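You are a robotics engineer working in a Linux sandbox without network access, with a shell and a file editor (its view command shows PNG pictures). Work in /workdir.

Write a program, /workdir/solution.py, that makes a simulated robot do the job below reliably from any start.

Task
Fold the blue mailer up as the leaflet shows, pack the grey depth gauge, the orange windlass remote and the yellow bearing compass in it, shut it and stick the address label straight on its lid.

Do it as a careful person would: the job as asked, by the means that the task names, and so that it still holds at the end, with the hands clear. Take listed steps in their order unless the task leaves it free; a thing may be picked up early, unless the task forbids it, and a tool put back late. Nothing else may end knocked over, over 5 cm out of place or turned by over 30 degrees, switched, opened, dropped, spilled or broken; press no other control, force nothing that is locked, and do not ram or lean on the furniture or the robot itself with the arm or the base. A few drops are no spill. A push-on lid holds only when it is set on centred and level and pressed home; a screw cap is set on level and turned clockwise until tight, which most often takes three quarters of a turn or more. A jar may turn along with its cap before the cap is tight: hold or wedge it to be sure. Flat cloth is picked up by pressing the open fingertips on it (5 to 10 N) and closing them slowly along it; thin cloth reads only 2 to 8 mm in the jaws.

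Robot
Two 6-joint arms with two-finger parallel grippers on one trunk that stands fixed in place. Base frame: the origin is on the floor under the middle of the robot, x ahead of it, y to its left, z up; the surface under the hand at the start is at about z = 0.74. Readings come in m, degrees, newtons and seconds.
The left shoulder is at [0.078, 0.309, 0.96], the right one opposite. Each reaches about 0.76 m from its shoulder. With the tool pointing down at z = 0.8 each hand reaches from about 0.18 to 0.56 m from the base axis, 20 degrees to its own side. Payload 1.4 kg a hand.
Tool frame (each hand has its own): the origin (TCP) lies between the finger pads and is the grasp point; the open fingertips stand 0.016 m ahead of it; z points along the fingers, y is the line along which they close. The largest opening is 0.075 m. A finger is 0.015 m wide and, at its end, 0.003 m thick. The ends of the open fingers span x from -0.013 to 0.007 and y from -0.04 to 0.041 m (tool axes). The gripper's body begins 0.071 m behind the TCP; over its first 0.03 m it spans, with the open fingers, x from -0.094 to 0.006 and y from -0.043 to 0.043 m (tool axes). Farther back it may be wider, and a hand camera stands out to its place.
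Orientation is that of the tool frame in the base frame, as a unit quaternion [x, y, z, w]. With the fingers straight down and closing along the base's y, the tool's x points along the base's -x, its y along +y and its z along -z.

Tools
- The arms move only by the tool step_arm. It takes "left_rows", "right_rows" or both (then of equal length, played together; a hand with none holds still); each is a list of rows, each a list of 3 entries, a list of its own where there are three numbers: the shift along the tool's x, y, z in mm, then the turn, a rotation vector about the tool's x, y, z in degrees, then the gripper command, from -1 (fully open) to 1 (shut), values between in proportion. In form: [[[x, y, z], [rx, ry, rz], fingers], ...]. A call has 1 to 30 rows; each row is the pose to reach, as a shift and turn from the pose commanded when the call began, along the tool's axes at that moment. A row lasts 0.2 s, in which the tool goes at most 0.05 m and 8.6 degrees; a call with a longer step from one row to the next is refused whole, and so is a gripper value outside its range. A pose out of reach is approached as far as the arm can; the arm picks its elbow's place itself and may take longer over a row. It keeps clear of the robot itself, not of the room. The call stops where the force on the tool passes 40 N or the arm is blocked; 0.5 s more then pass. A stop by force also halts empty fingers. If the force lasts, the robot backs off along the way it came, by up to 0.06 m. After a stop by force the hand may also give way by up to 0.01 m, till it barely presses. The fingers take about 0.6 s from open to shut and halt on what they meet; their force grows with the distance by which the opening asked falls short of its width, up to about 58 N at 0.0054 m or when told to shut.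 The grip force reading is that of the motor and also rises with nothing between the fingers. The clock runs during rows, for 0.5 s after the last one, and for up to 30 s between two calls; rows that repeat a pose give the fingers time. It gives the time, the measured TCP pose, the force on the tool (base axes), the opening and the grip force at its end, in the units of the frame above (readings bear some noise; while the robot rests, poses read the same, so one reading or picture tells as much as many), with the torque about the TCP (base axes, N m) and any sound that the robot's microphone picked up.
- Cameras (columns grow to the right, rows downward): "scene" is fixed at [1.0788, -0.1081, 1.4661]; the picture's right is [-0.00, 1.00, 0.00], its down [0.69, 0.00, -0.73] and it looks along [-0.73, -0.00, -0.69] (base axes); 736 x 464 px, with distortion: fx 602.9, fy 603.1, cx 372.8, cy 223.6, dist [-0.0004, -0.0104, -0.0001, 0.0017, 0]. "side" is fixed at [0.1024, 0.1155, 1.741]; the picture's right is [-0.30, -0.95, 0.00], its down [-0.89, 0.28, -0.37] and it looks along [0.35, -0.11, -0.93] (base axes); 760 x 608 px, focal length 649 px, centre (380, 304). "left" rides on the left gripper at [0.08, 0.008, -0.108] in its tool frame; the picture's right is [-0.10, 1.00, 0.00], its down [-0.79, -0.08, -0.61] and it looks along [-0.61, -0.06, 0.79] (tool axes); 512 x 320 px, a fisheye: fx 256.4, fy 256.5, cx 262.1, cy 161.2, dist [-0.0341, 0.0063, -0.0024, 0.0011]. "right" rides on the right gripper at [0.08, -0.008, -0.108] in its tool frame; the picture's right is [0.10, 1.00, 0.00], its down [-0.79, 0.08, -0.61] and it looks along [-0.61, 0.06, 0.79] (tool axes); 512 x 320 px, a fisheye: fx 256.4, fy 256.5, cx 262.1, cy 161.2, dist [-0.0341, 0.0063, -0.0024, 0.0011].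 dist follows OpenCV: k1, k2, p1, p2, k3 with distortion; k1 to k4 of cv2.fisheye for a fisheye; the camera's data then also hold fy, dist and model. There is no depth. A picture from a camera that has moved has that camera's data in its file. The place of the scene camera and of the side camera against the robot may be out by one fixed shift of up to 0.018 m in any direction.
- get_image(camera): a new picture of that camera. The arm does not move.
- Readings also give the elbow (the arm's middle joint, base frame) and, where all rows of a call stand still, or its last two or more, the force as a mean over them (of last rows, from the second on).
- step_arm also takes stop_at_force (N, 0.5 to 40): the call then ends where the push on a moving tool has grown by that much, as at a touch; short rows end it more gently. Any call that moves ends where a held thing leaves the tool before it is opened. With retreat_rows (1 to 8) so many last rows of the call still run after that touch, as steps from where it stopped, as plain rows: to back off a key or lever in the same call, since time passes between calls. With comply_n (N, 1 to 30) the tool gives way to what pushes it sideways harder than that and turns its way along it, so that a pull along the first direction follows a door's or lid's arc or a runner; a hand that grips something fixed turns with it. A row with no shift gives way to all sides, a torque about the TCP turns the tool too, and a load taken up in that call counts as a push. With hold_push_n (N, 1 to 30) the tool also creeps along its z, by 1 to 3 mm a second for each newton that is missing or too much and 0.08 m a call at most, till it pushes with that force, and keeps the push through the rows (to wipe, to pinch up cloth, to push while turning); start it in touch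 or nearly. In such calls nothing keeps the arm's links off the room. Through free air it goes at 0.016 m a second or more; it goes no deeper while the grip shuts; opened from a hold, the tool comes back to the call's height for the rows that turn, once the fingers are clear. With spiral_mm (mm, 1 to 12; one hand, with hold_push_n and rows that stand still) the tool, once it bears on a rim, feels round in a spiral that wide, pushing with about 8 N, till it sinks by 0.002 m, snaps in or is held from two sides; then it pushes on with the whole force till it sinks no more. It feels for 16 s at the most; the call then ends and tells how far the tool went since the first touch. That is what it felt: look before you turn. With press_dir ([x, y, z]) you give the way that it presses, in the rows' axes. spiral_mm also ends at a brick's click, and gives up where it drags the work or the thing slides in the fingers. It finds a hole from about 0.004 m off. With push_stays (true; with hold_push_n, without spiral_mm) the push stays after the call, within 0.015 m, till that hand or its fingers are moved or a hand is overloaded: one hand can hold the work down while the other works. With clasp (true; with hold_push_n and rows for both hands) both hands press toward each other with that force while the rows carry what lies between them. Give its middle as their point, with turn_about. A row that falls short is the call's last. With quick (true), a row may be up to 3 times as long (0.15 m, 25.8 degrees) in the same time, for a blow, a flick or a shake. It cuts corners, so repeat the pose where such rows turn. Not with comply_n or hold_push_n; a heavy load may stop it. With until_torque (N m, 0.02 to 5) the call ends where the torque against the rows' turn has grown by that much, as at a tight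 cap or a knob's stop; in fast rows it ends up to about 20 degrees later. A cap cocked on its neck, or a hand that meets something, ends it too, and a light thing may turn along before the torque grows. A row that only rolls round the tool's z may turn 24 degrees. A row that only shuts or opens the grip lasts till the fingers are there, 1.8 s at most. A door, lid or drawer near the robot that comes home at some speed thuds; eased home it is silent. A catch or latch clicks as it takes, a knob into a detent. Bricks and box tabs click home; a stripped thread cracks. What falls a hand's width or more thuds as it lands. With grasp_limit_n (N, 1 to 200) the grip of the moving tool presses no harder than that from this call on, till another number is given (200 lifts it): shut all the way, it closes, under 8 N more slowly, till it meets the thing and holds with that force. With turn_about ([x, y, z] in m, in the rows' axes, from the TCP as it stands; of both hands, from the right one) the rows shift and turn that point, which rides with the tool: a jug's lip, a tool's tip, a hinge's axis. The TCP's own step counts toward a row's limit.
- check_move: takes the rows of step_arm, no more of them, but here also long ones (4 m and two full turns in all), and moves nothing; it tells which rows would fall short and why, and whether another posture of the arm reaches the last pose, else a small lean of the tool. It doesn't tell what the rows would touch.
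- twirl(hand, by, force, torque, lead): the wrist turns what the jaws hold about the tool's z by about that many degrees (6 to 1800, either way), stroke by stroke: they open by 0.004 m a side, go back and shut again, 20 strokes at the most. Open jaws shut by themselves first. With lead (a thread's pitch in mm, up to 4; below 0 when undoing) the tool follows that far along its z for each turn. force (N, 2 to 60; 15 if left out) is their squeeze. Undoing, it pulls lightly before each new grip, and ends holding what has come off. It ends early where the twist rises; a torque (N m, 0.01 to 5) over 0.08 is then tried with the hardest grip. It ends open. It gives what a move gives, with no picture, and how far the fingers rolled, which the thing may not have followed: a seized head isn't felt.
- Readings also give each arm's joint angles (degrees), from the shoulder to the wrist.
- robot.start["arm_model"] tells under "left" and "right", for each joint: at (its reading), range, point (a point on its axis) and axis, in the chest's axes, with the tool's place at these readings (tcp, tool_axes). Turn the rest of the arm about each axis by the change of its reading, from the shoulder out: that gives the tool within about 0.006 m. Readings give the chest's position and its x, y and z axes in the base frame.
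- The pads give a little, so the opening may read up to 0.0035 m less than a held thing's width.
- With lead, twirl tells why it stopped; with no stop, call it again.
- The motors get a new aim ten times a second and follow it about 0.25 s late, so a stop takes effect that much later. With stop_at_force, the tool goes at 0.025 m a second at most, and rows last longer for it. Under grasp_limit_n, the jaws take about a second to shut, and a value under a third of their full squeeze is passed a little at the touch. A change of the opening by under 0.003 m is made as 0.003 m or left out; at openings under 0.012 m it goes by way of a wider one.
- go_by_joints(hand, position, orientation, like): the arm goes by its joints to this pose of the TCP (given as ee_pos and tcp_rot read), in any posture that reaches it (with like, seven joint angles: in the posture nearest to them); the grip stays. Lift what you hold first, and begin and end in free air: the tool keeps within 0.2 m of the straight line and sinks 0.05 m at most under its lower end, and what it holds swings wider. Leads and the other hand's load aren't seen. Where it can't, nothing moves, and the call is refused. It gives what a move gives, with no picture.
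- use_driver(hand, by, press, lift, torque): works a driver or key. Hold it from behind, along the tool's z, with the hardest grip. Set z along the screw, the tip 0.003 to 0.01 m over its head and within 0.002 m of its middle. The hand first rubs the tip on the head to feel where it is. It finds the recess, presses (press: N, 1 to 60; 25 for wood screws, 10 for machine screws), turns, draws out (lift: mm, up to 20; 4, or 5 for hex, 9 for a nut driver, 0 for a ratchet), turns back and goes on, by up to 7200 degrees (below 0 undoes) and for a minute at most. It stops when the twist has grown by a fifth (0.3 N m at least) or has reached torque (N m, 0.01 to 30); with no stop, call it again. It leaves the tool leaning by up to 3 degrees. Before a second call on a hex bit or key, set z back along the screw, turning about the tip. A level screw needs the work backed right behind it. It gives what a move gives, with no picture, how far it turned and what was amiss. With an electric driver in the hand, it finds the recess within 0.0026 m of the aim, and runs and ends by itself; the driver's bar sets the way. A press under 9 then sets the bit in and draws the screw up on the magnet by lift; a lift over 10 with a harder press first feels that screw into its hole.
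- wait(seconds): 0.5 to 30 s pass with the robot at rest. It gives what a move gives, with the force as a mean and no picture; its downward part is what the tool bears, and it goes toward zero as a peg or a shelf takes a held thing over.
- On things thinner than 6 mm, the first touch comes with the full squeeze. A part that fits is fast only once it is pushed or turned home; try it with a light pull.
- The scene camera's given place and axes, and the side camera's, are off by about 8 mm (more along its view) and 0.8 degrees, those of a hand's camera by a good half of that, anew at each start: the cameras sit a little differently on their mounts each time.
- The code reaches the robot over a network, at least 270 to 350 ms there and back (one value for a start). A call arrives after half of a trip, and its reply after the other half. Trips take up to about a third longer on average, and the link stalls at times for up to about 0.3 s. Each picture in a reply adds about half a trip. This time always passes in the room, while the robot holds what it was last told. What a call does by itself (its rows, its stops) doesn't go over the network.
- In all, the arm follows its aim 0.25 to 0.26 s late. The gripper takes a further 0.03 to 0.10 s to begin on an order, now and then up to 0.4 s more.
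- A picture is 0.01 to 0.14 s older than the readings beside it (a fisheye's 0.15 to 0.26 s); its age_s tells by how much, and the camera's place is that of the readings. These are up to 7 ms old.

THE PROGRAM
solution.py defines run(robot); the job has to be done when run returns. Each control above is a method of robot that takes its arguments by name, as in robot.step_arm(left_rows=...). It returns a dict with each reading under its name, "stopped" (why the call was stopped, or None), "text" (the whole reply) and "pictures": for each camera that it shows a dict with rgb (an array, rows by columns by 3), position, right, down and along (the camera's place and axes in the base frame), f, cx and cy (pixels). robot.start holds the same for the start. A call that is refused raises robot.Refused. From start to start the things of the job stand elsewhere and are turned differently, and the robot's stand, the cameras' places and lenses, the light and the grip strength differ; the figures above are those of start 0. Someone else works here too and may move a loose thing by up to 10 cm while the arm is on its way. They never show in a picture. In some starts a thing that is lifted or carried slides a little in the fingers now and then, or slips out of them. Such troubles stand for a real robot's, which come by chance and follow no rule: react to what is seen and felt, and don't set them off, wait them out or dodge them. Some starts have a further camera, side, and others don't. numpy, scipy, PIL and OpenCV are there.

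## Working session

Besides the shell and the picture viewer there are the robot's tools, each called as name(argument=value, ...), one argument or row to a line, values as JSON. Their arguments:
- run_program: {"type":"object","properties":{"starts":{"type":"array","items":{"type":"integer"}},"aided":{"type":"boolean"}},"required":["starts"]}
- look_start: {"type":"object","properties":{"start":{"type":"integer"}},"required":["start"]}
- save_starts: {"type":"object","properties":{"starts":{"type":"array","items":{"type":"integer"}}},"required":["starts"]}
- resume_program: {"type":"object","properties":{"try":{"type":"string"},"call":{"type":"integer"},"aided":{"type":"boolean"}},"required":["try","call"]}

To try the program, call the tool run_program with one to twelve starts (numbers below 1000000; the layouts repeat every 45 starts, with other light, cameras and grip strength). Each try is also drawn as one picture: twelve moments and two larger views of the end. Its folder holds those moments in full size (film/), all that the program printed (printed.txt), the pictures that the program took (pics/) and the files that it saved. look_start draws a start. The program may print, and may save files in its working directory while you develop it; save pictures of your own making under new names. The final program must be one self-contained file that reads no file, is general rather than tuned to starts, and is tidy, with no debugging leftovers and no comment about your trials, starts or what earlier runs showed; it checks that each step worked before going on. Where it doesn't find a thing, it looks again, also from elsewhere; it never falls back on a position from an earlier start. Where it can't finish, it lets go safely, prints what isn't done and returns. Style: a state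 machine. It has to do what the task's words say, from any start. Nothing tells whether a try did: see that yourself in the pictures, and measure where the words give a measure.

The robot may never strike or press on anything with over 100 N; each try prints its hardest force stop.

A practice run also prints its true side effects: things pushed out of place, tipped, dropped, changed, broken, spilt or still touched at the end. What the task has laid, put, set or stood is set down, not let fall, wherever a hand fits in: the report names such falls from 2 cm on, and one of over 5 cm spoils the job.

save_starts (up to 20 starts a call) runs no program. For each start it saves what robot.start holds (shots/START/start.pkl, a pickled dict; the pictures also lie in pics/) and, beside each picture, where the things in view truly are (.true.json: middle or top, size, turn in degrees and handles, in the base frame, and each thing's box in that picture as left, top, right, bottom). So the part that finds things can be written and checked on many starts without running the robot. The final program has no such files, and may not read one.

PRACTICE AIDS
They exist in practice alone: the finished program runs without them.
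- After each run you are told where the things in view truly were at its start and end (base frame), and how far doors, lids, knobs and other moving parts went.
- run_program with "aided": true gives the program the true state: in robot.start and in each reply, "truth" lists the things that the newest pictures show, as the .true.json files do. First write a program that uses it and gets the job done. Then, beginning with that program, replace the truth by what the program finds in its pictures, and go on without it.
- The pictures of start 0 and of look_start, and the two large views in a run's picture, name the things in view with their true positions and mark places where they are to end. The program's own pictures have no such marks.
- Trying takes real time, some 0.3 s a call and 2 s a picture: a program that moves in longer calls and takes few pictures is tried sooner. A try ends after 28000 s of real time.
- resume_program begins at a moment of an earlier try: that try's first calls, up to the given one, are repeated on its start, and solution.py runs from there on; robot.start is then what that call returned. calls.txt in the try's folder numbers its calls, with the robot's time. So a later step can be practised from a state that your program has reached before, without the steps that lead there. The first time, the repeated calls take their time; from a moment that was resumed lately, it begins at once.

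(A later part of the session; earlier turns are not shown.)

```bash
cd /workdir/dev; cat p50_work.py p55_flap.py x_dev.py x_do.py e14.py e15.py
```

```text
# ---------------------------------------------------------------- moving about and watching the mailer

def level_doubt(place, metres, degrees, lift=0.0, tilt=0.0):
    return free_twists(place[:3, 3], (metres, metres, lift), (tilt, tilt, degrees))


class Manoeuvre:
    """Named lists of steps, and further margins and a liking by which to choose among such manoeuvres."""

    def __init__(self, margins=(), liking=0.0, **parts):
        self.parts, self.margins, self.liking = parts, margins, liking

    def __getitem__(self, name):
        return self.parts[name]

    @property
    def steps(self):
        return [step for part in self.parts.values() for step in part]


class Workplace:
    """The robot, the room and the mailer as they are known, and the ways to move among them and look again."""

    def __init__(self, robot):
        self.motion = Motion(robot)
        self.arms = self.motion.arms
        self.eyes = Eyes(self.motion)
        self.room = Room()
        self.random = np.random.default_rng(0)
        self.mailer = None

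    def posture(self, hand):
        arm = self.arms[hand]
        return Posture(arm, arm.joints_at(arm.goal), max(arm.opening, arm.grip), arm.load)

    def sweep(self, hand, manoeuvre):
        """All the room that an arm takes in a manoeuvre, as one posture."""
        arm, steps = self.arms[hand], [step for step in manoeuvre.steps if step.card is not None]
        posture = Posture(arm, np.array([arm.true.solve(step.pose)[0] for step in steps]),
                          np.array([step.opening for step in steps]))
        keep = np.r_[0:2 * len(FINGER):3, 2 * len(FINGER):posture.balls.shape[1]]
        posture.balls, posture.told = posture.balls[:, keep].reshape(-1, 4), posture.told[:, keep].reshape(-1, 4)
        return posture

    def margins(self, hand, manoeuvre, other):
        """[..., margin]: the least margins of a manoeuvre, or of a stack of them."""
        arm, steps = self.arms[hand], [step for step in manoeuvre.steps if step.card is not None]
        solved = [arm.true.solve(step.pose) for step in steps]
        reach = np.min([np.minimum(joint_margin(joints) + 4, stretch - 3) for joints, stretch in solved], 0) / 10
        least = np.full(reach.shape + (6,), 2.0)
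        least[..., 0] = reach
        near = reach > min(0, np.median(reach))
        least[~near, 1:] = -3
        for step, (joints, _) in zip(steps, solved):
            load = step.yielding(arm.true.frames(joints))
            posture = Posture(arm, joints[near], np.broadcast_to(step.opening, reach.shape)[near], load[near])
            least[near] = np.minimum(least[near], self.room.margins(posture, step.card.frames(), other, step.touch))
        return np.concatenate([least] + [np.broadcast_to(m, reach.shape)[..., None] for m in manoeuvre.margins], -1)

    def plan(self, hand, build, bounds, other=None):
        """The arguments of build, within bounds, that give the best manoeuvre, and its least margin."""
        def rate(tries):
            manoeuvre = build(*tries.T)
            margins = self.margins(hand, manoeuvre, other)
            least = margins.min(-1)
            return (np.minimum(least, 0.9) + 0.3 * np.clip(margins, -3, 1.6).mean(-1)
                    + manoeuvre.liking * np.clip(least + 0.5, 0, 1))

        best = optimise(rate, *zip(*bounds), self.random)[0]
        return best, self.margins(hand, build(*best[:, None]), other).min()

    def travel(self, hand, pose, opening, held=None, settle=True):
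        """Takes a hand through free air to a pose."""
        arm = self.arms[hand]
        way, angle = apart(arm.meant, pose)
        if way > 0.12 or angle > 25:
            arm.seen = np.zeros(6)
        end = arm.true.solve(pose)[0]
        route = self.room.route(arm, end, max(opening, arm.opening), self.mailer.frames(), self.posture(OTHER[hand]), held)
        if route is None:
            raise Setback(f'no free way for the {hand} hand')
        self.motion.move(hand, [Step(arm.true.tool(joints), opening) for joints in route])
        if settle:
            self.motion.settle([hand])

    def park(self, hand, opening=OPEN):
        """Takes a hand aside, its camera toward the mailer."""
        s = SIDE[hand]
        self.travel(hand, frame(leaning(-70 * s, 0, -10), (0.31, 0.36 * s, 0.97)), opening, settle=False)

    def look(self, cameras, metres=0.003, degrees=1.0, folds=(), lift=0.0, tilt=0.0):
        """Fits the mailer to new pictures; the arguments say how far it may be from where it was taken to be."""
        views = [self.eyes.view(camera) for camera in cameras]
        doubt = {name: 0.7 for name in NAMES[1:]} | dict(folds)
        fit = self.eyes.fit(self.mailer, views, level_doubt(self.mailer.place, metres, degrees, lift, tilt), doubt)
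        self.mailer = fit.mailer
        return fit

    def sights_of(self, hand, count):
        """Joint angles from which a hand's camera looks at the blank."""
        yaw, about_x, about_y, u, v, height = self.random.uniform(
            (-180, -45, -40, -0.08, -0.06, 0.18), (180, 45, 35, 0.16, 0.14, 0.3), (60 * count, 6)).T
        rotation = leaning(yaw, about_x, about_y)
        gaze = turned(rotation, (-0.61, 0, 0.79))
        eye = carry(self.mailer.place, vector(u, SIDE[hand] * v, 0)) + scaled(gaze, height / gaze[:, 2])
        joints, stretch = self.arms[hand].true.solve(tool_at(rotation, eye, (0.08, 0, -0.108)))
        good = (gaze[:, 2] < -0.6) & (rotation[:, 2, 2] < -0.6) & (np.minimum(joint_margin(joints), stretch) > 8)
        return joints[good][:count]

    def next_sights(self, seen):
        """For both hands at once: the sights most unlike those so far that a straight move leads to."""
        card, choices = self.mailer.frames(), []
        starts = {hand: arm.joints_at(arm.goal) for hand, arm in self.arms.items()}
        for pair in zip(*(self.sights_of(hand, 400) for hand in SIDE)):
            ends = dict(zip(SIDE, pair))
            postures = {hand: Posture(self.arms[hand], np.linspace(starts[hand], ends[hand], 16), OPEN) for hand in SIDE}
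            margins = np.min([self.room.margins(postures[hand], card, postures[OTHER[hand]])[:, 1:].min(1)
                              for hand in SIDE], 0)
            if margins[-1] > 1.6 and margins.min() > min(1.6, margins[0] - 0.1):
                novelty = sum(min([80.0] + [size(ends[hand] - old[hand]) for old in seen]) for hand in SIDE)
                choices.append((novelty - 0.25 * max(abs(ends[hand] - starts[hand]).sum() for hand in SIDE), ends))
                if len(choices) == 6:
                    break
        if not choices:
            raise Setback('no free place to look at the blank from')
        return max(choices, key=lambda choice: choice[0])[1]

    def find_blank(self):
        """The flat blank's place from the fixed cameras; returns their views."""
        views = [self.eyes.view(camera) for camera in self.eyes.fixed]
        place = search_blank(views)
        fit = Fit(Mailer(place), views, level_doubt(place, 0.012, 2.5), {})
        if fit.quality < 0.35:
            raise Setback('the flat mailer is not to be seen')
        self.mailer = fit.mailer
        return views

    def survey(self):
        """Looks at the flat blank from many sides with both hands, to learn where the hands truly are."""
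        self.find_blank()
        place = self.mailer.place
        self.room.add('leaflet', place @ shift(0.5, 0, 0.17), (0.15, 0.3, 0.17))
        self.room.add('all', place @ shift(0, 0, 0), (0.5, 0.2, 0.015))
        for hand, s in SIDE.items():
            self.room.add(hand, place @ shift(0.15, 0.42 * s, 0.045), (0.35, 0.24, 0.045))
        seen, views = [], []
        for _ in range(8):
            seen.append(self.next_sights(seen))
            self.motion.play({hand: [Step(arm.true.tool(seen[-1][hand]), OPEN)] * 2 for hand, arm in self.arms.items()},
                             speed=0.035)
            views += [self.eyes.view(hand) for hand in SIDE]
        views += [self.eyes.view(camera) for camera in self.eyes.fixed]
        place, self.sizes = self.eyes.calibrate(place, views)
        self.mailer = Mailer(place)
        for name in ('all', *SIDE):
            del self.room.boxes[name]
        if not self.eyes.calibrated:
            raise Setback('the views of the blank do not agree')


# ---------------------------------------------------------------- ways to fold a flap
# Each of these builds a manoeuvre from a few numbers, or a stack of manoeuvres from arrays of them.

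FINGER_RIM = np.array([(x, side * np.interp(-z, (-0.016, 0, 0.03, 0.055), (0.0025, 0.004, 0.012, 0.022)), z)
                       for z in np.arange(TIP, -0.05, -0.003) for x in (0.007, z - 0.021) for side in (1, -1)])


class Flap:
    """A panel's own frame: x runs out from its crease, y along the crease, z out of its inner face."""

    def __init__(self, mailer, name):
        _, point, axis, outline = PANELS[name]
        self.flat = frame(np.array([cross(Z, axis), -axis, Z]).T, point)
        self.frame, self.name = mailer.panel(name) @ self.flat, name
        self.axes, self.run = self.frame[:3, :3], -axis.sum()
        self.length = float(((outline - point[:2]) @ self.flat[:2, 0]).max())

    def point(self, along, out, up=0.0):
        """along is the blank's u or v, whichever runs along the crease."""
        return carry(self.frame, vector(out, self.run * along, up))

    def folding(self, degrees):
        """The motion of the flap when it is folded further."""
        return hinge(self.frame[:3, 3], -self.axes[:, 1], degrees)

    def inside(self, along, out, way=None):
        """How far a point lies inside the outline, or how far it is from there to the outline along a way."""
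        bounds = BOUNDS[NAMES.index(self.name)]
        bounds = bounds[size(bounds[:, :2]) > 0]
        depths = bounds[:, 2] - carry(self.flat, vector(out, self.run * along, 0))[..., :2] @ bounds[:, :2].T
        if way is not None:
            depths = depths / np.maximum(turned(self.flat, way)[..., :2] @ bounds[:, :2].T, 0.01)
        return depths.min(-1)


def corner(lean):
    """The x of the fingertip's corner that leads when the tool leans about its y."""
    return 0.0005 - 0.0055 * np.tanh(lean / 3)


def sign(x):
    return np.where(x < 0, -1.0, 1.0)


def backed_off(pose, distance):
    return pose @ shift(0, 0, -distance)


def edge_pinch(mailer, name, along, flip, lean, top):
    """Lifts a flat flap: one fingertip bears down beside its crease while the other squeezes its edge."""
    flap, flip, inner, press = Flap(mailer, name), sign(flip), 0.003, 17
    span = flap.length - inner
    wide = min(OPEN, span + 0.008)
    touch = [n for n in NAMES if CARRIED[NAMES.index(n), NAMES.index(name)]]
    rotation = flap.axes @ turn(Y, math.degrees(CARD / span)) @ leaning(-90 * flip, 0, lean)

    def step(angle, opening, height=0.0, force=0, share=0.0, told=None, card=None):
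        foot, moved = flap.point(along, inner, CARD / 2 + height), flap.folding(angle)
        pose = tool_at(rotation, foot, vector(corner(lean), -flip * opening / 2, TIP))
        return Step(moved @ pose, opening, -force * Z, carry(moved, foot) + share * opening * flap.axes[:, 0],
                    card, touch, told)

    return Manoeuvre(
        liking=top / 60 - (lean / 50) ** 2,
        hover=[step(0, wide, 0.016, card=mailer)],
        land=[step(0, wide), step(0, wide, 0, press, 0.2, card=mailer)],
        squeeze=[step(0, span, 0, press, 0.2, 0.03)] * 3,
        lift=[step(top * k / 12, span, 0, press, 0, 0.03, mailer if k % 6 == 0 else None) for k in range(1, 13)],
        leave=[step(top, OPEN, 0, press / 2), step(top, OPEN, card=mailer), step(top, OPEN, 0.035, card=mailer)])


def crank(states, name, along, out, slant, flip, skew=0, press=2):
    """Takes a flap by its faces and carries it through the states; the jaws meet it askew by skew degrees."""
    first, last, touch = Flap(states[0], name), Flap(states[-1], name), [name]
    heading = turn(Z, slant)
    rotation = heading @ turn(Y, 90) @ leaning(90 - 90 * sign(flip))
    depth = np.clip(first.inside(along, out, heading[..., 0]), 0, 0.06)

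    def grip(state):
        flap = Flap(state, name)
        return tool_at(flap.axes @ rotation, flap.point(along, out))

    reach = np.minimum(first.length - out, depth + 0.012)
    meeting = hinge(first.point(along, out + reach / 2), -first.axes[:, 1], skew) @ grip(states[0])
    wide = np.minimum(0.02 + reach * math.sin(math.radians(abs(skew))), OPEN)
    held = states[0].folded({name: states[0].folds[name] + skew})
    return Manoeuvre(
        margins=[(first.inside(along, out) - 0.008) / 0.007, (0.045 - depth) / 0.015],
        hover=[Step(backed_off(meeting, depth + 0.014), wide, card=states[0])],
        enter=[Step(meeting, wide, card=states[0], touch=touch)],
        shut=[Step(grip(held), CARD, card=held, touch=touch, told=0)] * 2,
        fold=[Step(grip(state), CARD, -press * Z, first.point(along, 0), state, touch, 0) for state in states[1:-1]],
        ease=[Step(grip(states[-1]), CARD, card=states[-1], touch=touch, told=0)],
        leave=[Step(backed_off(grip(states[-1]), back), 0.022, card=states[-1], touch=touch)
               for back in (0, 0, depth + 0.016)])


def bearing(flap, rotation, along, depth, clear=0.0):
    """The pose in which the shut fingers bear on a flap's edge or outer face, and the way that they push."""
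    local = flap.axes.T @ rotation
    past = local[..., 2, 2] < 0
    down = unit(vector(np.where(past, local[..., 0, 2], -1), 0, local[..., 2, 2] * past))
    away = vector(np.maximum(-down[..., 2], 1e-3), 0, np.minimum(down[..., 0], -0.05))
    tip = vector(flap.length, flap.run * along, 0) + scaled(down, depth)
    rim = (FINGER_RIM - (0, 0, TIP)) @ np.swapaxes(local, -1, -2) + tip[..., None, :]
    needed = np.minimum((-CARD / 2 - rim[..., 2]) / away[..., 2:], (flap.length - rim[..., 0]) / away[..., :1]).max(-1)
    pose = flap.frame @ tool_at(local, tip + scaled(away, needed + clear))
    return pose, -away @ flap.axes.T, np.minimum((-away[..., 2] - 0.15) / 0.3, (0.02 - needed) / 0.008)


def push(states, name, along, depth, *angles):
    """Folds a flap through the states with the shut fingers; angles are those of the tool at the start and end."""
    begin, end, touch, margins = np.array(angles[:3]), np.array(angles[3:]), [name], []
    first, top = states[0].folds[name], max(state.folds[name] for state in states)

    def step(state, clear=0.0, force=0.0):
        share = (state.folds[name] - first) / (top - first)
        rotation = states[0].place[:3, :3] @ leaning(*(begin + share * (end - begin)))
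        pose, way, margin = bearing(Flap(state, name), rotation, along, depth, clear)
        margins.append(margin)
        return Step(pose, 0, way * force, card=state, touch=touch)

    enter, fold, leave = step(states[0], 0.006), [step(state, 0, 2) for state in states[:-1]], step(states[-1], 0.008)
    return Manoeuvre(
        margins=[np.min(margins, 0)], liking=-(abs(end - begin).sum(0) / 300) ** 2,
        hover=[Step(backed_off(enter.pose, depth + 0.014), 0, card=states[0], touch=touch)], enter=[enter], fold=fold,
        leave=[leave, Step(backed_off(leave.pose, depth + 0.016), 0, card=states[-1], touch=touch)])


def bear_down(states, u, v, yaw, lean, opening=0.04, press=15):
    """Holds the mailer down with both fingertips on its floor."""
    place = states[0].place
    pose = place @ tool_at(leaning(yaw, 0, lean), vector(u, v, CARD), vector(corner(lean), 0, TIP))
    across = abs(turned(turn(Z, yaw), Y)) * (opening / 2 + 0.002)
    return Manoeuvre(
        margins=[np.minimum(0.06 - abs(u) - across[..., 0], 0.095 - abs(v) - across[..., 1]) / 0.006],
        hover=[Step(shift(0, 0, 0.025) @ pose, opening, card=states[0])],
        land=[Step(pose, opening), Step(pose, opening, -press * Z)],
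        stay=[Step(pose, opening, -press * Z, card=state, touch=['floor']) for state in states],
        leave=[Step(pose, opening), Step(shift(0, 0, 0.025) @ pose, opening, card=states[-1])])


# ---- development harness
import pickle, glob, os, time
np.set_printoptions(precision=3,suppress=True,linewidth=200)
class Spy:
    def __init__(s,robot,n=0): s.r=robot; s.n=n; s.truth=robot.start.get('truth') or []; s.log=[]; s.job=None; s.tag=''
    def __getattr__(s,k):
        a=getattr(s.r,k)
        if k in('start','Refused') or not callable(a): return a
        def f(**kw):
            r=a(**kw); s.n+=1; s.truth=r.get('truth') or s.truth
            if k=='get_image' and s.job:
                j=s.job; s.log.append(dict(n=s.n,tag=s.tag,cam=kw['camera'],pic=r['pictures'][kw['camera']],truth=s.truth,state=freeze(j)))
            elif r.get('stopped') or 'out of reach' in r.get('text',''): print('  !!',s.n,r.get('stopped'),[l[:150] for l in r['text'].split('\n') if not l.startswith(('left_','right_','chest','time'))])
            return r
        return f
def freeze(j):
    def plain(o):
        if isinstance(o,dict): return {k:plain(v) for k,v in o.items() if k not in('robot','pictures','truth','arm_model','random')}
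        if isinstance(o,(list,tuple)): return type(o)(plain(v) for v in o)
        if type(o).__name__ in('Arm','Motion','Eyes','Room','Mailer','Linkage','Job','Workplace','Thing','Label') or o is j: return dict(__cls=type(o).__name__,**plain({k:v for k,v in o.__dict__.items() if not(k=='arms' and o is not j)}))
        if isinstance(o,np.ndarray): return o.copy()
        return o
    return plain(j)
def thaw(d,robot,cls=None):
    def build(o):
        if isinstance(o,dict) and '__cls' in o:
            x=object.__new__(cls if o is d and cls else globals()[o['__cls']]); x.__dict__.update({k:build(v) for k,v in o.items() if k!='__cls'}); return x
        if isinstance(o,dict): return {k:build(v) for k,v in o.items()}
        if isinstance(o,(list,tuple)): return type(o)(build(v) for v in o)
        return o.copy() if isinstance(o,np.ndarray) else o
    j=build(d); j.motion.arms=j.eyes.arms=j.arms; j.motion.robot=j.eyes.robot=robot; j.random=np.random.default_rng(1)
    return j
SHORT=lambda n:n.replace('blue mailer ','').replace('lid wing','wing').replace('wall top','top').replace(' wall','').replace('lid tuck','tuck').replace('tuck flap','tuck')
def true_folds(j): return {SHORT(t['name']):t['now'] for t in j.motion.robot.truth if 'now' in t}
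def brief(F): return ' '.join('%s=%.0f'%(k.replace('right ','R').replace('left ','L').replace(' ear','E'),v) for k,v in F.items() if abs(v)>=1.5)
def say(j,tag,h=None):
    s=''
    if h:
        a=j.arms[h]; P=inverse(j.mailer.place)@a.pose
        s='%s tip %s op %.1f sq %.0f F %s'%(h[0],(carry(P,(0,0,0.016))*1000).round(1),a.opening*1000,a.squeeze,(j.mailer.place[:3,:3].T@a.force).round())
    m=[t for t in j.motion.robot.truth if t['name']=='blue mailer']
    print(j.motion.robot.n,tag,s,'|',brief(true_folds(j)),'|',*((m[0]['centre'],m[0]['yaw']+90,m[0]['tilt']) if m else ()))
def checkpoint(j,name):
    pickle.dump((j.motion.robot.n,freeze(j)),open('cp_%s.pkl'%name,'wb')); print('CHECKPOINT',name,j.motion.robot.n,'t',j.motion.reply['time'])
def stored(run,name):
    if isinstance(name,int): return [(l['n'],l['state']) for l in pickle.load(open(glob.glob('/workdir/runs/%s*/log.pkl'%run)[0],'rb')) if l['n']==name][0]
    return pickle.load(open(glob.glob('/workdir/runs/%s*/cp_%s.pkl'%(run,name))[0],'rb'))
def begin(robot,cls,resume=None):
    spy=Spy(robot)
    if resume:
        spy.n,d=stored(*resume); j=thaw(d,spy,cls)
    else: j=cls(spy)
    spy.job=j; return j
def finish(j): pickle.dump(j.motion.robot.log,open('log.pkl','wb'))
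def load(run,name):
    class R: start={}
    n,d=stored(run,name); return thaw(d,Spy(R(),n))

def sync(j):
    j.eyes.view('scene'); j.mailer=j.mailer.folded(true_folds(j))
def pause(j,s):
    while s>0: j.motion.take(j.motion.robot.wait(seconds=min(s,30))); s-=30

MN='ik own other things table card'.split()
def report(j,h,build,p,other=None): return '%s %s'%(np.round(p,3),j.margins(h,build(*np.array(p)[:,None]),other)[0].round(1))
PUSH_ANGLES=[(-180,180),(-50,50),(-45,45)]*2
def best_hand(j,build,bounds,hands=SIDE,bonus=lambda p:0):
    R=[(h,*j.plan(h,build,bounds)) for h in hands]
    h,p,s=max(R,key=lambda r:min(r[2],0.8)+bonus(r[1])); print('  plan',h,report(j,h,build,p)); return h,p
def errs(j):
    T=true_folds(j); return ' '.join('%s %.0f/%.0f'%(k,j.mailer.folds[k],v) for k,v in T.items() if abs(v-j.mailer.folds[k])>1.5)
def see(j,cams,*a,**k):
    f=j.look(cams,*a,**k); print('  look',cams,'q %.2f'%f.quality,j.mailer.place[:2,3].round(4),errs(j)); return f
def arrive(j,h,make,**k):
    s=make()['hover'][0]; j.travel(h,s.pose,s.opening); see(j,[h],**k); M=make()
    j.motion.move(h,M['hover']); j.motion.settle([h]); return M
def clear(j,h):
    if j.arms[h].pose[2,3]<0.93: j.park(h)
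def do_pinch(j,name,along,hands=SIDE,hold=0):
    build=lambda *p:edge_pinch(j.mailer,name,*p)
    h,p=best_hand(j,build,[along,(-1,1),(-35,35),(25,60)],hands,lambda p:p[3]/60); clear(j,OTHER[h])
    M=arrive(j,h,lambda:build(*p))
    j.motion.move(h,M['land'],speed=0.006)
    j.motion.move(h,M['squeeze'],grasp_limit_n=6); say(j,'squeeze',h)
    j.motion.move(h,M['lift'],grasp_limit_n=6,rate=3); say(j,'lift',h)
    if hold: j.motion.wait(hold)
    j.motion.move(h,M['leave'],grasp_limit_n=200)
    j.mailer=j.mailer.folded({name:0.5*p[3]-3}); see(j,[h,'scene'],folds={name:8}); say(j,'pinched '+name); return h
def do_hold(j,h,states,other,u=(-.05,.05),v=(-.09,.09)):
    build=lambda *p:bear_down([j.mailer.folded(s.folds) for s in states],*p)
    p,s=j.plan(h,build,[u,v,(-180,180),(-40,40)],other); print('  hold',h,report(j,h,build,p,other))
    M=build(*p); j.travel(h,M['hover'][0].pose,0.04,settle=False); j.motion.move(h,M['land'],speed=0.008); return M
def do_push(j,name,along,angles,hands=SIDE,hold=6,**k):
    S=lambda:[j.mailer.folded({name:a}) for a in [j.mailer.folds[name]]+[a for a in angles[:-1] if a>j.mailer.folds[name]+5]+[angles[-1]]]
    build=lambda *p:push(S(),name,*p); bounds=[along,(.012,.02)]+PUSH_ANGLES
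    h,p=best_hand(j,build,bounds,hands); o=OTHER[h]; clear(j,h)
    H=do_hold(j,o,S(),j.sweep(h,build(*p)),**k)
    p,s=j.plan(h,build,bounds,j.posture(o)); print('  plan',h,report(j,h,build,p,j.posture(o)))
    M=arrive(j,h,lambda:build(*p),folds={name:3})
    j.motion.move(h,M['enter'],speed=0.012)
    for st in M['fold']:
        j.motion.move(h,st,speed=0.008); j.eyes.view('scene'); say(j,'push %.0f lag %.1f'%(st.card.folds[name],1000*apart(j.arms[h].pose,st.pose)[0]),h)
    j.motion.wait(hold)
    j.motion.move(h,[st for st in M['fold'][::-1] if st.card.folds[name]>angles[-1]]+M['leave'],speed=0.015)
    j.mailer=j.mailer.folded({name:angles[-1]}); see(j,[h,'scene'],folds={name:8}); say(j,'pushed '+name)
    return h,H
def run(robot):
    j=begin(robot,Workplace,('018','survey'))
    try:
        do_pinch(j,'front',(-.085,.085)); checkpoint(j,'pinched')
        h,H=do_push(j,'front',(-.085,.085),(40,55,70,90,110,130,150,88))
        j.motion.move(OTHER[h],H['leave']); checkpoint(j,'front')
    finally: finish(j)
def trial(j,h,name,along,flip,lean,e,P,S,share=0.15,ramp=False,top=10):
    def mk():
        flap=Flap(j.mailer,name); span=flap.length-e
        def step(angle,out=0,tilt=0,height=0,force=0,sh=0,told=None):
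            rotation=flap.axes@turn(Y,math.degrees(CARD/span)+tilt)@leaning(-90*flip,0,lean)
            foot=flap.point(along,flap.length+out,-CARD/2+height); mv=flap.folding(angle)
            pose=tool_at(rotation,foot,(corner(lean),flip*span/2,TIP))
            return Step(mv@pose,span,-force*Z,carry(mv@pose,(corner(lean),flip*span*(sh-0.5),TIP)),told=told)
        return step
    step=mk(); s=step(0,0.004,3,0.015)
    j.travel(h,s.pose,s.opening); j.look([h]); step=mk()
    j.motion.move(h,step(0,0.004,3,0.015)); j.motion.settle([h])
    j.motion.move(h,[step(0,0.004,3,0,0),step(0,0.004,3,0,2,1),step(0,-0.001,3,0,0.5,1),step(0,-0.002,3,0,0.5,1)],speed=0.005)
    def rep(tag):
        a=j.arms[h]; T=inverse(j.mailer.place)@a.pose
        print('   %-8s'%tag,'in',(1000*carry(T,(corner(lean),-flip*a.opening/2,TIP))).round(1),'out',(1000*carry(T,(corner(lean),flip*a.opening/2,TIP))).round(1),'op %.1f sq %.1f'%(a.opening*1000,a.squeeze),(j.mailer.place[:3,:3].T@a.force).round(),brief(true_folds(j)))
    print(h,name,'along',along,'flip',flip,'lean',lean,'e',e,'P',P,'S',S,'share',share); rep('drag')
    j.motion.move(h,[step(0,-0.001,0,0,3,0.5),step(0,-0.001,0,0,P,share)],speed=0.008); rep('press')
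    for s in ([S] if not ramp else (4,6,8,11,14,18)):
        j.motion.move(h,[step(0,-0.001,0,0,P,share,0.03)]*3,grasp_limit_n=s); rep('sq %d'%s)
    if not ramp:
        for t in (top/2,top):
            j.motion.move(h,[step(t,-0.001,0,0,P,0,0.03)]*2,grasp_limit_n=S,rate=2.5); j.eyes.view('scene'); rep('lift %d'%t)
        j.motion.move(h,[step(0,-0.001,0,0,P,0,0.03)],grasp_limit_n=S,rate=2.5)
    j.motion.move(h,[step(0,-0.001,0,0,P,0,OPEN),step(0,0,0,0,0,0,OPEN),step(0,0,0,0.02,0,0,OPEN)],grasp_limit_n=200)
def run(robot):
    j=begin(robot,Workplace,('018','survey'))
    try:
        trial(j,'left','front',0.07,-1,0,0.0,17,6,ramp=True)
        for lean,e,P,S in ((0,0,17,6),(-13,0,17,6),(-13,0.004,17,6),(-13,-0.004,17,6),(15,0,17,6),(0,0,25,10)):
            trial(j,'left','front',0.07,-1,lean,e,P,S)
    finally: finish(j)
```

```bash
cd /workdir/dev; cat p25_view.py p30_fit.py p45_eyes.py; cat lib.py mk.sh pr.sh last.py zoom.py
```

```text
# ---------------------------------------------------------------- pictures

class View:
    """A picture, its lens and the place of its camera."""

    def __init__(self, picture):
        self.rgb = np.asarray(picture['rgb'])
        self.size = np.array(self.rgb.shape[1::-1])
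        self.focal = np.array([picture['f'], picture.get('fy') or picture['f']], float)
        self.centre = np.array([picture['cx'], picture['cy']], float)
        self.fisheye = picture.get('model') == 'fisheye'
        self.dist = np.zeros(5) if picture.get('dist') is None else np.array(picture['dist'], float)
        u, _, vt = np.linalg.svd(np.array([picture['right'], picture['down'], picture['along']], float).T)
        self.pose = frame(u @ vt, picture['position'])
        self.slack = np.zeros((6, 0))
        self.robot = np.zeros((0, 4))
        self.mask = np.zeros(self.rgb.shape[:2], np.uint8)
        self.smooth = cv2.GaussianBlur(self.rgb.astype(np.float32), (0, 0), 0.7)
        red, green, blue = np.moveaxis(self.smooth, 2, 0)
        self.blueness = (blue - red) / (blue + red + 20)
        self.light = np.log(red + green + blue + 30)

    @property
    def eye(self):
        return self.pose[:3, 3]

    def lens(self, local):
        """Pixels of points that are given in the camera's own frame."""
        x, y, z = np.moveaxis(local, -1, 0)
        k = self.dist
        if self.fisheye:
            r = np.hypot(x, y) + 1e-12
            t = np.minimum(np.arctan2(r, z), 1.6)
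            s = t * (1 + t ** 2 * (k[0] + t ** 2 * (k[1] + t ** 2 * (k[2] + t ** 2 * k[3])))) / r
            x, y = x * s, y * s
        else:
            x, y = x / np.maximum(z, 0.01), y / np.maximum(z, 0.01)
            r2 = np.minimum(x * x + y * y, 1.0)
            s = 1 + r2 * (k[0] + r2 * (k[1] + r2 * k[4]))
            x, y = (x * s + 2 * k[2] * x * y + k[3] * (r2 + 2 * x * x),
                    y * s + 2 * k[3] * x * y + k[2] * (r2 + 2 * y * y))
        return np.stack([x, y], -1) * self.focal + self.centre

    def project(self, points):
        return self.lens((np.asarray(points, float) - self.eye) @ self.pose[:3, :3])

    def shows(self, pixels, margin=3):
        inside = ((pixels > margin) & (pixels < self.size - 1 - margin)).all(-1)
        x, y = np.moveaxis(np.clip(pixels, 0, self.size - 1).round().astype(int), -1, 0)
        return inside & (self.mask[y, x] == 0)

    def sample(self, image, pixels):
        pixels = pixels.astype(np.float32)
        return cv2.remap(image, pixels[..., 0], pixels[..., 1], cv2.INTER_LINEAR, borderMode=cv2.BORDER_REPLICATE)

    def hidden(self, points):
        """Whether the robot's arms or base stand between the camera and these points."""
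        rays = points - self.eye
        length = np.linalg.norm(rays, axis=1)
        rays = rays / length[:, None]
        balls = self.robot[:, :3] - self.eye
        along = rays @ balls.T
        miss = (balls ** 2).sum(1) - along ** 2
        blocked = ((miss < self.robot[:, 3] ** 2) & (along > 0) & (along < length[:, None])).any(1)
        ends = (np.array([BASE[0] - BASE[1], BASE[0] + BASE[1]]) - self.eye)[:, None] / (rays + 1e-12)
        enter, leave = ends.min(0).max(1), ends.max(0).min(1)
        return blocked | ((enter < leave) & (enter > 0) & (enter < length))


# ---------------------------------------------------------------- the mailer in pictures

def outline_samples(step=0.004):
    """Points on the panels' outlines: panel, place, outward normal, and whether the edge is a cut one."""
    polygons = [p[3].astype(np.float32) for p in PANELS.values()]
    rows = []
    for index, polygon in enumerate(polygons):
        for a, b in zip(polygon, np.roll(polygon, -1, 0)):
            length = float(np.linalg.norm(b - a))
            normal = np.array([b[1] - a[1], a[0] - b[0]]) / length
            count = max(1, int(length / step))
            for t in (np.arange(count) + 0.5) / count:
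                u, v = a + t * (b - a)
                notch, tab = abs(v) < 0.012 and u < -0.12, abs(v) > 0.24 and 0.02 < abs(u) < 0.045
                beside = tuple(float(c) for c in (u, v) + normal * 0.0005)
                cut = all(cv2.pointPolygonTest(p, beside, False) < 0 for p in polygons)
                far = tuple(float(c) for c in (u, v) + normal * 0.005)
                slit = cut and any(cv2.pointPolygonTest(p, far, False) >= 0 for p in polygons)
                if not notch and not tab:
                    rows.append((index, u, v, *normal, cut, slit))
    rows = np.array(rows)
    return rows[:, 0].astype(int), rows[:, 1:3], rows[:, 3:5], rows[:, 5] > 0, rows[:, 6] > 0


def carried_by():
    """[i, j]: whether panel i moves when the crease of panel j is folded."""
    table = np.zeros((len(NAMES), len(NAMES)), bool)
    for i, name in enumerate(NAMES):
        while name is not None:
            table[i, NAMES.index(name)] = True
            name = PANELS[name][0]
    return table


def outline_bounds():
    """For each panel the half planes (nx, ny, offset) that bound it."""
    bounds = np.zeros((len(NAMES), max(len(p[3]) for p in PANELS.values()), 3))
    for index, (_, _, _, outline) in enumerate(PANELS.values()):
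        hull = cv2.convexHull(outline.astype(np.float32))[:, 0].astype(float)
        for k, (a, b) in enumerate(zip(hull, np.roll(hull, -1, 0))):
            normal = unit((b[1] - a[1], a[0] - b[0]))
            bounds[index, k] = *normal, normal @ a
    return bounds


SAMPLE_PANEL, SAMPLE_PLACE, SAMPLE_NORMAL, SAMPLE_CUT, SAMPLE_SLIT = outline_samples()
CARRIED, BOUNDS = carried_by(), outline_bounds()


def first_hits(frames, eye, points):
    """Where the rays through these points first meet a panel: the share of the way (inf for none), the panel."""
    rotation, origin = frames[:, :3, :3], frames[:, :3, 3]
    start = np.einsum('pi,pij->pj', eye - origin, rotation)
    rays = (points - eye) @ rotation
    with np.errstate(divide='ignore', invalid='ignore'):
        share = (CARD / 2 - start[:, None, 2]) / rays[..., 2]
        place = start[:, None, :2] + share[..., None] * rays[..., :2]
        inside = (place @ BOUNDS[..., :2].transpose(0, 2, 1) <= BOUNDS[:, None, :, 2] + 1e-9).all(2)
    share = np.where(inside & (share > 0), share, np.inf)
    return share.min(0), share.argmin(0)


def visible_edges(view, frames):
    """Edge samples that the view should show: index, place, outward direction, and whether card lies behind."""
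    m = frames[SAMPLE_PANEL]
    middle = np.einsum('nij,nj->ni', m[:, :3, :2], SAMPLE_PLACE) + m[:, :3, 2] * CARD / 2 + m[:, :3, 3]
    normal = np.einsum('nij,nj->ni', m[:, :3, :2], SAMPLE_NORMAL)
    face = m[:, :3, 2]
    distance = np.linalg.norm(middle - view.eye, axis=1)
    out = np.cross(np.cross(face, normal), middle - view.eye)
    out *= (np.sign((out * normal).sum(1) + 1e-12) / np.linalg.norm(out, axis=1))[:, None]
    corner = middle + face * (np.sign((face * out).sum(1)) * CARD / 2)[:, None]
    pixel = (distance / view.focal[0])[:, None]
    beyond, other = first_hits(frames, view.eye, corner + out * 3.5 * pixel)
    before = first_hits(frames, view.eye, middle - normal * 0.001)[0]
    clear = 1 - 0.004 / distance
    backed = np.isfinite(beyond)
    slit = SAMPLE_SLIT & ~backed & np.isfinite(first_hits(frames, view.eye, middle + normal * 0.005)[0])
    askew = abs((frames[other, :3, 2] * face).sum(1)) < 0.85
    keep = (~slit & (before > clear) & (beyond > clear) & view.shows(view.project(corner), 5)
            & (~backed | (SAMPLE_CUT & askew & (beyond > 1 + 0.006 / distance))))
    index = np.flatnonzero(keep)
    index = index[~view.hidden(corner[index])]
    return index, corner[index], out[index], backed[index]


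def find_edges(view, pixels, normals, reach, backed):
    """For each line across an edge: how far out the picture shows the edge (nan where it does not)."""
    spacing = np.maximum(reach / 16, 0.4)[:, None]
    steps = np.arange(-24, 25) * spacing
    lines = pixels[:, None] + steps[..., None] * normals[:, None]
    blue, light = view.sample(view.blueness, lines), view.sample(view.light, lines)
    steps, inner, outer = steps[:, 7:-7], blue[:, :-14], blue[:, 14:]
    fall = (blue[:, 5:-9] - blue[:, 9:-5]) * ((inner > 0.12) & (outer < 0.6 * inner - 0.08))
    shade = abs(light[:, 5:-9] - light[:, 9:-5]) * ((inner > 0.12) & (outer > 0.12))
    strength = np.where(backed[:, None], shade, fall) * (abs(steps) <= reach[:, None] + spacing)
    strength *= view.shows(lines[:, 7:-7])
    best = np.clip((strength * (1 - 0.4 * (steps / reach[:, None]) ** 2)).argmax(1), 1, steps.shape[1] - 2)
    rows = np.arange(len(best))
    a, b, c = strength[rows, best - 1], strength[rows, best], strength[rows, best + 1]
    offset = steps[rows, best] + spacing[:, 0] * np.clip(0.5 * (a - c) / (a - 2 * b + c - 1e-9), -1, 1)
    return np.where((b > 0.06) & (b >= a) & (b >= c), offset, np.nan)


class Fit:
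    """Moves the mailer, its folds and the cameras, each within its doubt, till the edges match the pictures."""

    def __init__(self, mailer, views, place_doubt, fold_doubt, rounds=9):
        self.start, self.views, self.place_doubt = mailer, views, place_doubt
        self.fold_doubt = np.array([fold_doubt.get(name, 0.0) for name in NAMES[1:]])
        self.start_poses = [view.pose for view in views]
        self.bounds = np.cumsum([0, place_doubt.shape[1], len(self.fold_doubt)] + [v.slack.shape[1] for v in views])
        self.x = np.zeros(self.bounds[-1])
        self.mailer = mailer
        for k in range(rounds):
            self.improve(3 * 0.6 ** k if k < rounds - 2 else 0)

    def part(self, k):
        return slice(self.bounds[k], self.bounds[k + 1])

    def measure(self, k, frames, width):
        """Rows of the linear problem for one view."""
        view = self.views[k]
        index, points, out, backed = visible_edges(view, frames)
        if not len(index):
            return np.zeros((0, len(self.x))), *np.zeros((4, 0))
        pixels = view.project(points)
        slope = np.stack([view.project(points + a * 1e-5) - pixels for a in (X, Y, Z)], 2) * 1e5
        along = np.einsum('nij,nj->ni', slope, np.cross(out, points - view.eye))
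        normals = along[:, ::-1] * (1, -1) / np.linalg.norm(along, axis=1)[:, None]
        normals *= np.sign(np.einsum('ni,nij,nj->n', normals, slope, out))[:, None]
        pull = np.einsum('ni,nij->nj', normals, slope)
        lever = np.c_[pull, np.cross(points, pull)]
        creases = twist(carry(frames, CREASE_POINTS), turned(frames, CREASE_AXES))
        rows = np.zeros((len(index), len(self.x)))
        rows[:, self.part(0)] = lever @ self.place_doubt
        rows[:, self.part(1)] = (lever @ creases.T * CARRIED[SAMPLE_PANEL[index]])[:, 1:] * np.radians(self.fold_doubt)
        rows[:, self.part(2 + k)] = -lever @ view.slack
        reach = np.clip(width * np.linalg.norm(rows, axis=1), 2.5, 45)
        noise = np.hypot(0.4, 0.0005 * np.linalg.norm(pull, axis=1)) * np.where(backed, 1.7, 1)
        return rows, find_edges(view, pixels, normals, reach, backed), np.maximum(noise, reach / 5), index, backed

    def improve(self, width):
        frames = self.mailer.frames()
        parts = [self.measure(k, frames, width) for k in range(len(self.views))]
        rows, offsets, noise, index, backed = (np.concatenate(column) for column in zip(*parts))
        found = np.isfinite(offsets)
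        rows, offsets, noise = rows[found], offsets[found], noise[found]
        step = np.zeros(len(self.x))
        for scale in (3, 2, 1.5, 1.2, 1):
            weight = 0.25 / noise ** 2 / (1 + ((offsets - rows @ step) / (scale * noise)) ** 2)
            self.information = (rows.T * weight) @ rows
            step = np.linalg.solve(self.information + np.eye(len(step)), (rows.T * weight) @ offsets - self.x)
        self.x += step
        self.spread = np.sqrt(np.diag(np.linalg.inv(self.information + np.eye(len(step)))))
        matched = np.zeros(len(found), bool)
        matched[found] = abs(offsets - rows @ step) < 2 * noise
        self.panel, self.matched, self.backed = SAMPLE_PANEL[index.astype(int)], matched, backed > 0
        folds = np.array(list(self.start.folds.values())) + self.x[self.part(1)] * self.fold_doubt
        self.mailer = Mailer(twisted(self.start.place, self.place_doubt @ self.x[self.part(0)]), zip(NAMES[1:], folds))
        for k, view in enumerate(self.views):
            view.pose = twisted(self.start_poses[k], view.slack @ self.x[self.part(2 + k)])

    @property
    def quality(self):
        """The share of the expected outline that the pictures show where it should be."""
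        return self.matched[~self.backed].sum() / max(30, (~self.backed).sum())


# ---------------------------------------------------------------- looking

def own_hand_mask(view, tool, opening):
    """Where a hand camera's picture shows the hand itself, or nothing."""
    finger = np.array([(0.007, 0, 0.016), (0.007, 0.003, 0.016), (-0.005, 0, 0.016), (-0.005, 0.003, 0.016),
                       (0.007, 0.007, -0.018), (0.007, 0.022, -0.055), (0.007, 0.022, -0.068), (0.007, 0, -0.068),
                       (-0.05, 0, -0.033), (-0.094, 0, -0.05), (-0.094, 0, -0.068)]) + (0, opening / 2, 0)
    palm = np.array([(x, y, z) for x in (-0.094, 0.008) for y in (-0.05, 0, 0.05) for z in (-0.062, -0.1)])
    mask = np.zeros(view.rgb.shape[:2], np.uint8)
    for part in (finger, finger * (1, -1, 1), palm):
        cv2.fillConvexPoly(mask, cv2.convexHull(view.project(carry(tool, part)).round().astype(np.int32)), 1)
    rim = cv2.morphologyEx((view.smooth.max(2) < 14).astype(np.uint8), cv2.MORPH_OPEN, np.ones((5, 5), np.uint8))
    rim[:, 70:-70] = 0
    return cv2.dilate(mask | rim, np.ones((7, 7), np.uint8))


def card_evidence(view):
    """For each pixel: 1 where it shows the mailer's blue, -1 where it clearly does not, 0 where it is grey."""
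    red, green, blue = np.moveaxis(view.smooth, 2, 0)
    hue = (green - red) / np.maximum(blue - red, 1)
    card = (view.blueness > 0.15) & (hue > 0.2) & (hue < 0.7)
    other = (view.blueness < -0.1) | ((green > blue + 8) & (green > red + 8))
    return (card.astype(np.float32) - other) * (view.mask == 0)


def table_map(view, image, height, xs, ys):
    """The image as seen from above on a level plane; 0 where the view does not show the plane."""
    grid = np.stack([*np.meshgrid(xs, ys, indexing='ij'), np.full((len(xs), len(ys)), height)], -1)
    pixels = view.project(grid)
    seen = view.shows(pixels) & ((grid - view.eye) @ view.pose[:3, 2] > 0.02)
    values = view.sample(image, pixels)
    return values * (seen if values.ndim == 2 else seen[..., None])


def search_blank(views):
    """The place of the flat blank, to about a centimetre."""
    cell = 0.006
    xs, ys = np.arange(-0.25, 1.05, cell), np.arange(-0.85, 0.85, cell)
    evidence = sum(table_map(view, card_evidence(view), TABLE, xs, ys) for view in views).astype(np.float32)
    half, best = 60, (-np.inf,)
    for yaw in range(-180, 180, 4):
        shape = np.zeros((2 * half + 1, 2 * half + 1), np.uint8)
        for _, _, _, outline in PANELS.values():
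            corners = outline @ turn(Z, yaw)[:2, :2].T / cell + half
            cv2.fillPoly(shape, [corners[:, ::-1].round().astype(np.int32)], 1)
        pattern = 2.0 * shape - cv2.dilate(shape, np.ones((9, 9), np.uint8))
        _, score, _, (j, i) = cv2.minMaxLoc(cv2.matchTemplate(evidence, pattern.astype(np.float32), cv2.TM_CCORR))
        best = max(best, (score, yaw, xs[i + half], ys[j + half]))
    return frame(turn(Z, best[1]), (best[2], best[3], TABLE))


class Eyes:
    """Takes pictures with the cameras' corrected places, and calibrates the arms and cameras on the flat blank."""

    ERROR_DOUBT = np.array([(1, 1, 1, 3, 2.5, 2.5), (0, 0.05, 0.12, 0.2, 0.2, 0)])
    STAND_DOUBT = np.array([0.01, 0.008, 0.006, 0.01, 0.02, 0.001])
    MOUNT_DOUBT = np.array([0.004, 0.004, 0.008, 0.007, 0.007, 0.007])

    def __init__(self, motion):
        self.robot, self.arms = motion.robot, motion.arms
        self.fixed = {name: None for name in self.robot.start['pictures'] if name not in SIDE}
        self.calibrated = False

    def view(self, camera):
        view = View(self.robot.get_image(camera=camera)['pictures'][camera])
        view.camera = camera
        margin = (0, 0, 0, 0.008 if self.calibrated else 0.02)
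        view.robot = np.vstack([arm_balls(arm.true.frames(arm.joints), arm.opening) + margin
                                for hand, arm in self.arms.items() if hand != camera])
        if camera in SIDE:
            arm = self.arms[camera]
            arm.seen = np.zeros(6)
            view.reading = arm.reading
            view.nominal = inverse(arm.nominal.tool(arm.reading)) @ view.pose
            view.pose = arm.pose @ view.nominal @ arm.mount
            view.mask = own_hand_mask(view, arm.pose, arm.opening)
            view.slack = (joint_twists(arm.true.frames(arm.joints)).T * np.radians(SLACK) if self.calibrated
                          else free_twists(view.eye, 0.012, 3))
        elif self.fixed[camera] is None:
            view.slack = free_twists(view.eye, 0.008, 0.6)
        else:
            view.pose, view.slack = self.fixed[camera], free_twists(view.eye, 0.001, 0.1)
        return view

    def fit(self, mailer, views, place_doubt, fold_doubt):
        """Fits the mailer to the views and keeps what that shows of where each hand is."""
        fit = Fit(mailer, views, place_doubt, fold_doubt)
        for k, view in enumerate(views):
            if view.camera in SIDE and self.calibrated:
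                self.arms[view.camera].seen = SLACK * fit.x[fit.part(2 + k)]
        return fit

    def calibrate(self, place, views):
        """Finds the joints' errors, the cameras' places and the blank's place; returns it and the misfit."""
        sights = []
        for view in views:
            fit = Fit(Mailer(place), [view], np.zeros((6, 0)), {}, rounds=11)
            if view.camera in SIDE and fit.quality > 0.5:
                doubt = view.slack @ np.linalg.inv(fit.information[-6:, -6:] + np.eye(6)) @ view.slack.T
                frames = self.arms[view.camera].nominal.frames(view.reading)
                slack = joint_twists(frames).T * np.radians(SLACK)
                whiten = np.linalg.inv(np.linalg.cholesky(doubt + slack @ slack.T))
                sights.append((view, np.array([np.ones(6), gravity_torque(frames)]), whiten))

        def unpack(x):
            arms = {hand: (part[:12].reshape(2, 6) * self.ERROR_DOUBT + (0 * SAG, SAG),
                           Linkage(hand, small_motion(part[12:18] * self.STAND_DOUBT)),
                           small_motion(part[18:] * self.MOUNT_DOUBT))
                    for hand, part in zip(SIDE, x[3:].reshape(2, 24))}
            return place @ frame(turn(Z, x[2]), (0.01 * x[0], 0.01 * x[1], 0)) @ inverse(place), arms

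        def misfits(x):
            moved, arms = unpack(x)
            rows = []
            for view, terms, whiten in sights:
                errors, linkage, mount = arms[view.camera]
                camera = linkage.tool(view.reading + (errors * terms).sum(0)) @ view.nominal @ mount
                seen = moved @ view.pose
                off = rotvec(seen[:3, :3] @ camera[:3, :3].T)
                rows.append(whiten @ np.r_[seen[:3, 3] - camera[:3, 3] - cross(off, camera[:3, 3]), off])
            return np.array(rows)

        x, weights = np.zeros(51), np.ones((len(sights), 1))
        for _ in range(4):
            x = least_squares(lambda x: np.r_[(misfits(x) * weights).ravel(), x], x, max_nfev=6, x_scale=1.0).x
            sizes = np.sqrt((misfits(x) ** 2).mean(1))
            weights = 1 / np.sqrt(1 + (sizes[:, None] / 1.5) ** 4)
        moved, arms = unpack(x)
        for hand, arm in self.arms.items():
            arm.errors, arm.true, arm.mount = arms[hand]
        for view in views:
            if view.camera in self.fixed:
                self.fixed[view.camera] = moved @ view.pose
        good = [view.camera for (view, _, _), size in zip(sights, sizes) if size < 2]
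        self.calibrated = min(good.count(hand) for hand in SIDE) >= 5
        return moved @ place, sizes
from util import *
import time
for f in sorted(glob.glob('/workdir/dev/p[0-9][0-9]_*.py')): exec(compile(open(f).read(),f,'exec'))
def true_mailer(T):
    m=[t for t in T if t['name']=='blue mailer'][0]
    F={}
    for t in T:
        if 'now' in t:
            n=t['name'].replace('blue mailer ','').replace('lid wing','wing').replace('wall top','top').replace(' wall','').replace('lid tuck','tuck').replace('tuck flap','tuck'); F[n]=t['now']
    return Mailer(frame(turn(Z,m['yaw']+90),(m['centre'][0],m['centre'][1],0.74)),F)
def overlay(view,mailer,scale=1,im=None):
    im=cv2.resize(view.rgb,None,fx=scale,fy=scale,interpolation=cv2.INTER_CUBIC) if im is None else im
    i,p,o,b=visible_edges(view,mailer.frames())
    for a,bb in zip((view.project(p)+0.5)*scale-0.5,b): cv2.circle(im,tuple(int(v) for v in a.round()),0 if scale<2 else 1,(255,0,255) if bb else (255,255,0),-1)
    return im
def tile(ims,n,name='a'):
    h=max(i.shape[0] for i in ims); w=max(i.shape[1] for i in ims)
    ims=[np.pad(i,((0,h-i.shape[0]),(0,w-i.shape[1]),(0,0))) for i in ims]
    while len(ims)%n: ims.append(0*ims[0])
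    save(name,np.vstack([np.hstack(ims[j:j+n]) for j in range(0,len(ims),n)]))
exec(open('/workdir/dev/x_dev.py').read())
#!/bin/bash
cd /workdir/dev; cat p[0-9][0-9]_*.py "$@" > ../solution.py; python3 -m py_compile ../solution.py; date
#!/bin/bash
cat $(ls -d /workdir/runs/* | tail -1)/printed.txt
from util import *
import sys
d=sorted(glob.glob('../runs/*'))[-1]
L=pickle.load(open(d+'/log.pkl','rb'))
sel=eval('L['+sys.argv[1]+']') if len(sys.argv)>1 else L
ims=[]
for l in sel:
    im=l['pic']['rgb']
    if l['cam'] in('scene','side'):
        p=proj(l['pic'],np.array([0.39,-0.04,0.8])); x=int(np.clip(p[0]-200,0,im.shape[1]-400)); y=int(np.clip(p[1]-125,0,im.shape[0]-250)); im=im[y:y+250,x:x+400]
    im=cv2.resize(im,(640,400),interpolation=cv2.INTER_CUBIC); cv2.putText(im,str(l['tag']),(5,20),0,0.6,(0,255,0),2); ims.append(im)
n=3 if len(ims)>4 else 2
while len(ims)%n: ims.append(0*ims[0])
save('a',gam(np.vstack([np.hstack(ims[j:j+n]) for j in range(0,len(ims),n)]),0.8))
from util import *
import sys
d=sorted(glob.glob('../runs/*'))[-1]
L=pickle.load(open(d+'/log.pkl','rb'))
sel=eval('L['+sys.argv[1]+']') if len(sys.argv)>1 else L
ims=[]
for l in sel:
    im=l['pic']['rgb']
    if l['cam'] in('scene','side'):
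        p=proj(l['pic'],np.array([0.39,-0.04,0.8])); x=int(np.clip(p[0]-160,0,im.shape[1]-320)); y=int(np.clip(p[1]-100,0,im.shape[0]-200)); im=im[y:y+200,x:x+320]
    else: im=im[40:240,96:416]
    im=cv2.resize(im,(512,320),interpolation=cv2.INTER_CUBIC); cv2.putText(im,str(l['tag']),(5,20),0,0.6,(0,255,0),2); ims.append(im)
n=3 if len(ims)>4 else 2
while len(ims)%n: ims.append(0*ims[0])
save('a',gam(np.vstack([np.hstack(ims[j:j+n]) for j in range(0,len(ims),n)]),0.75))
```

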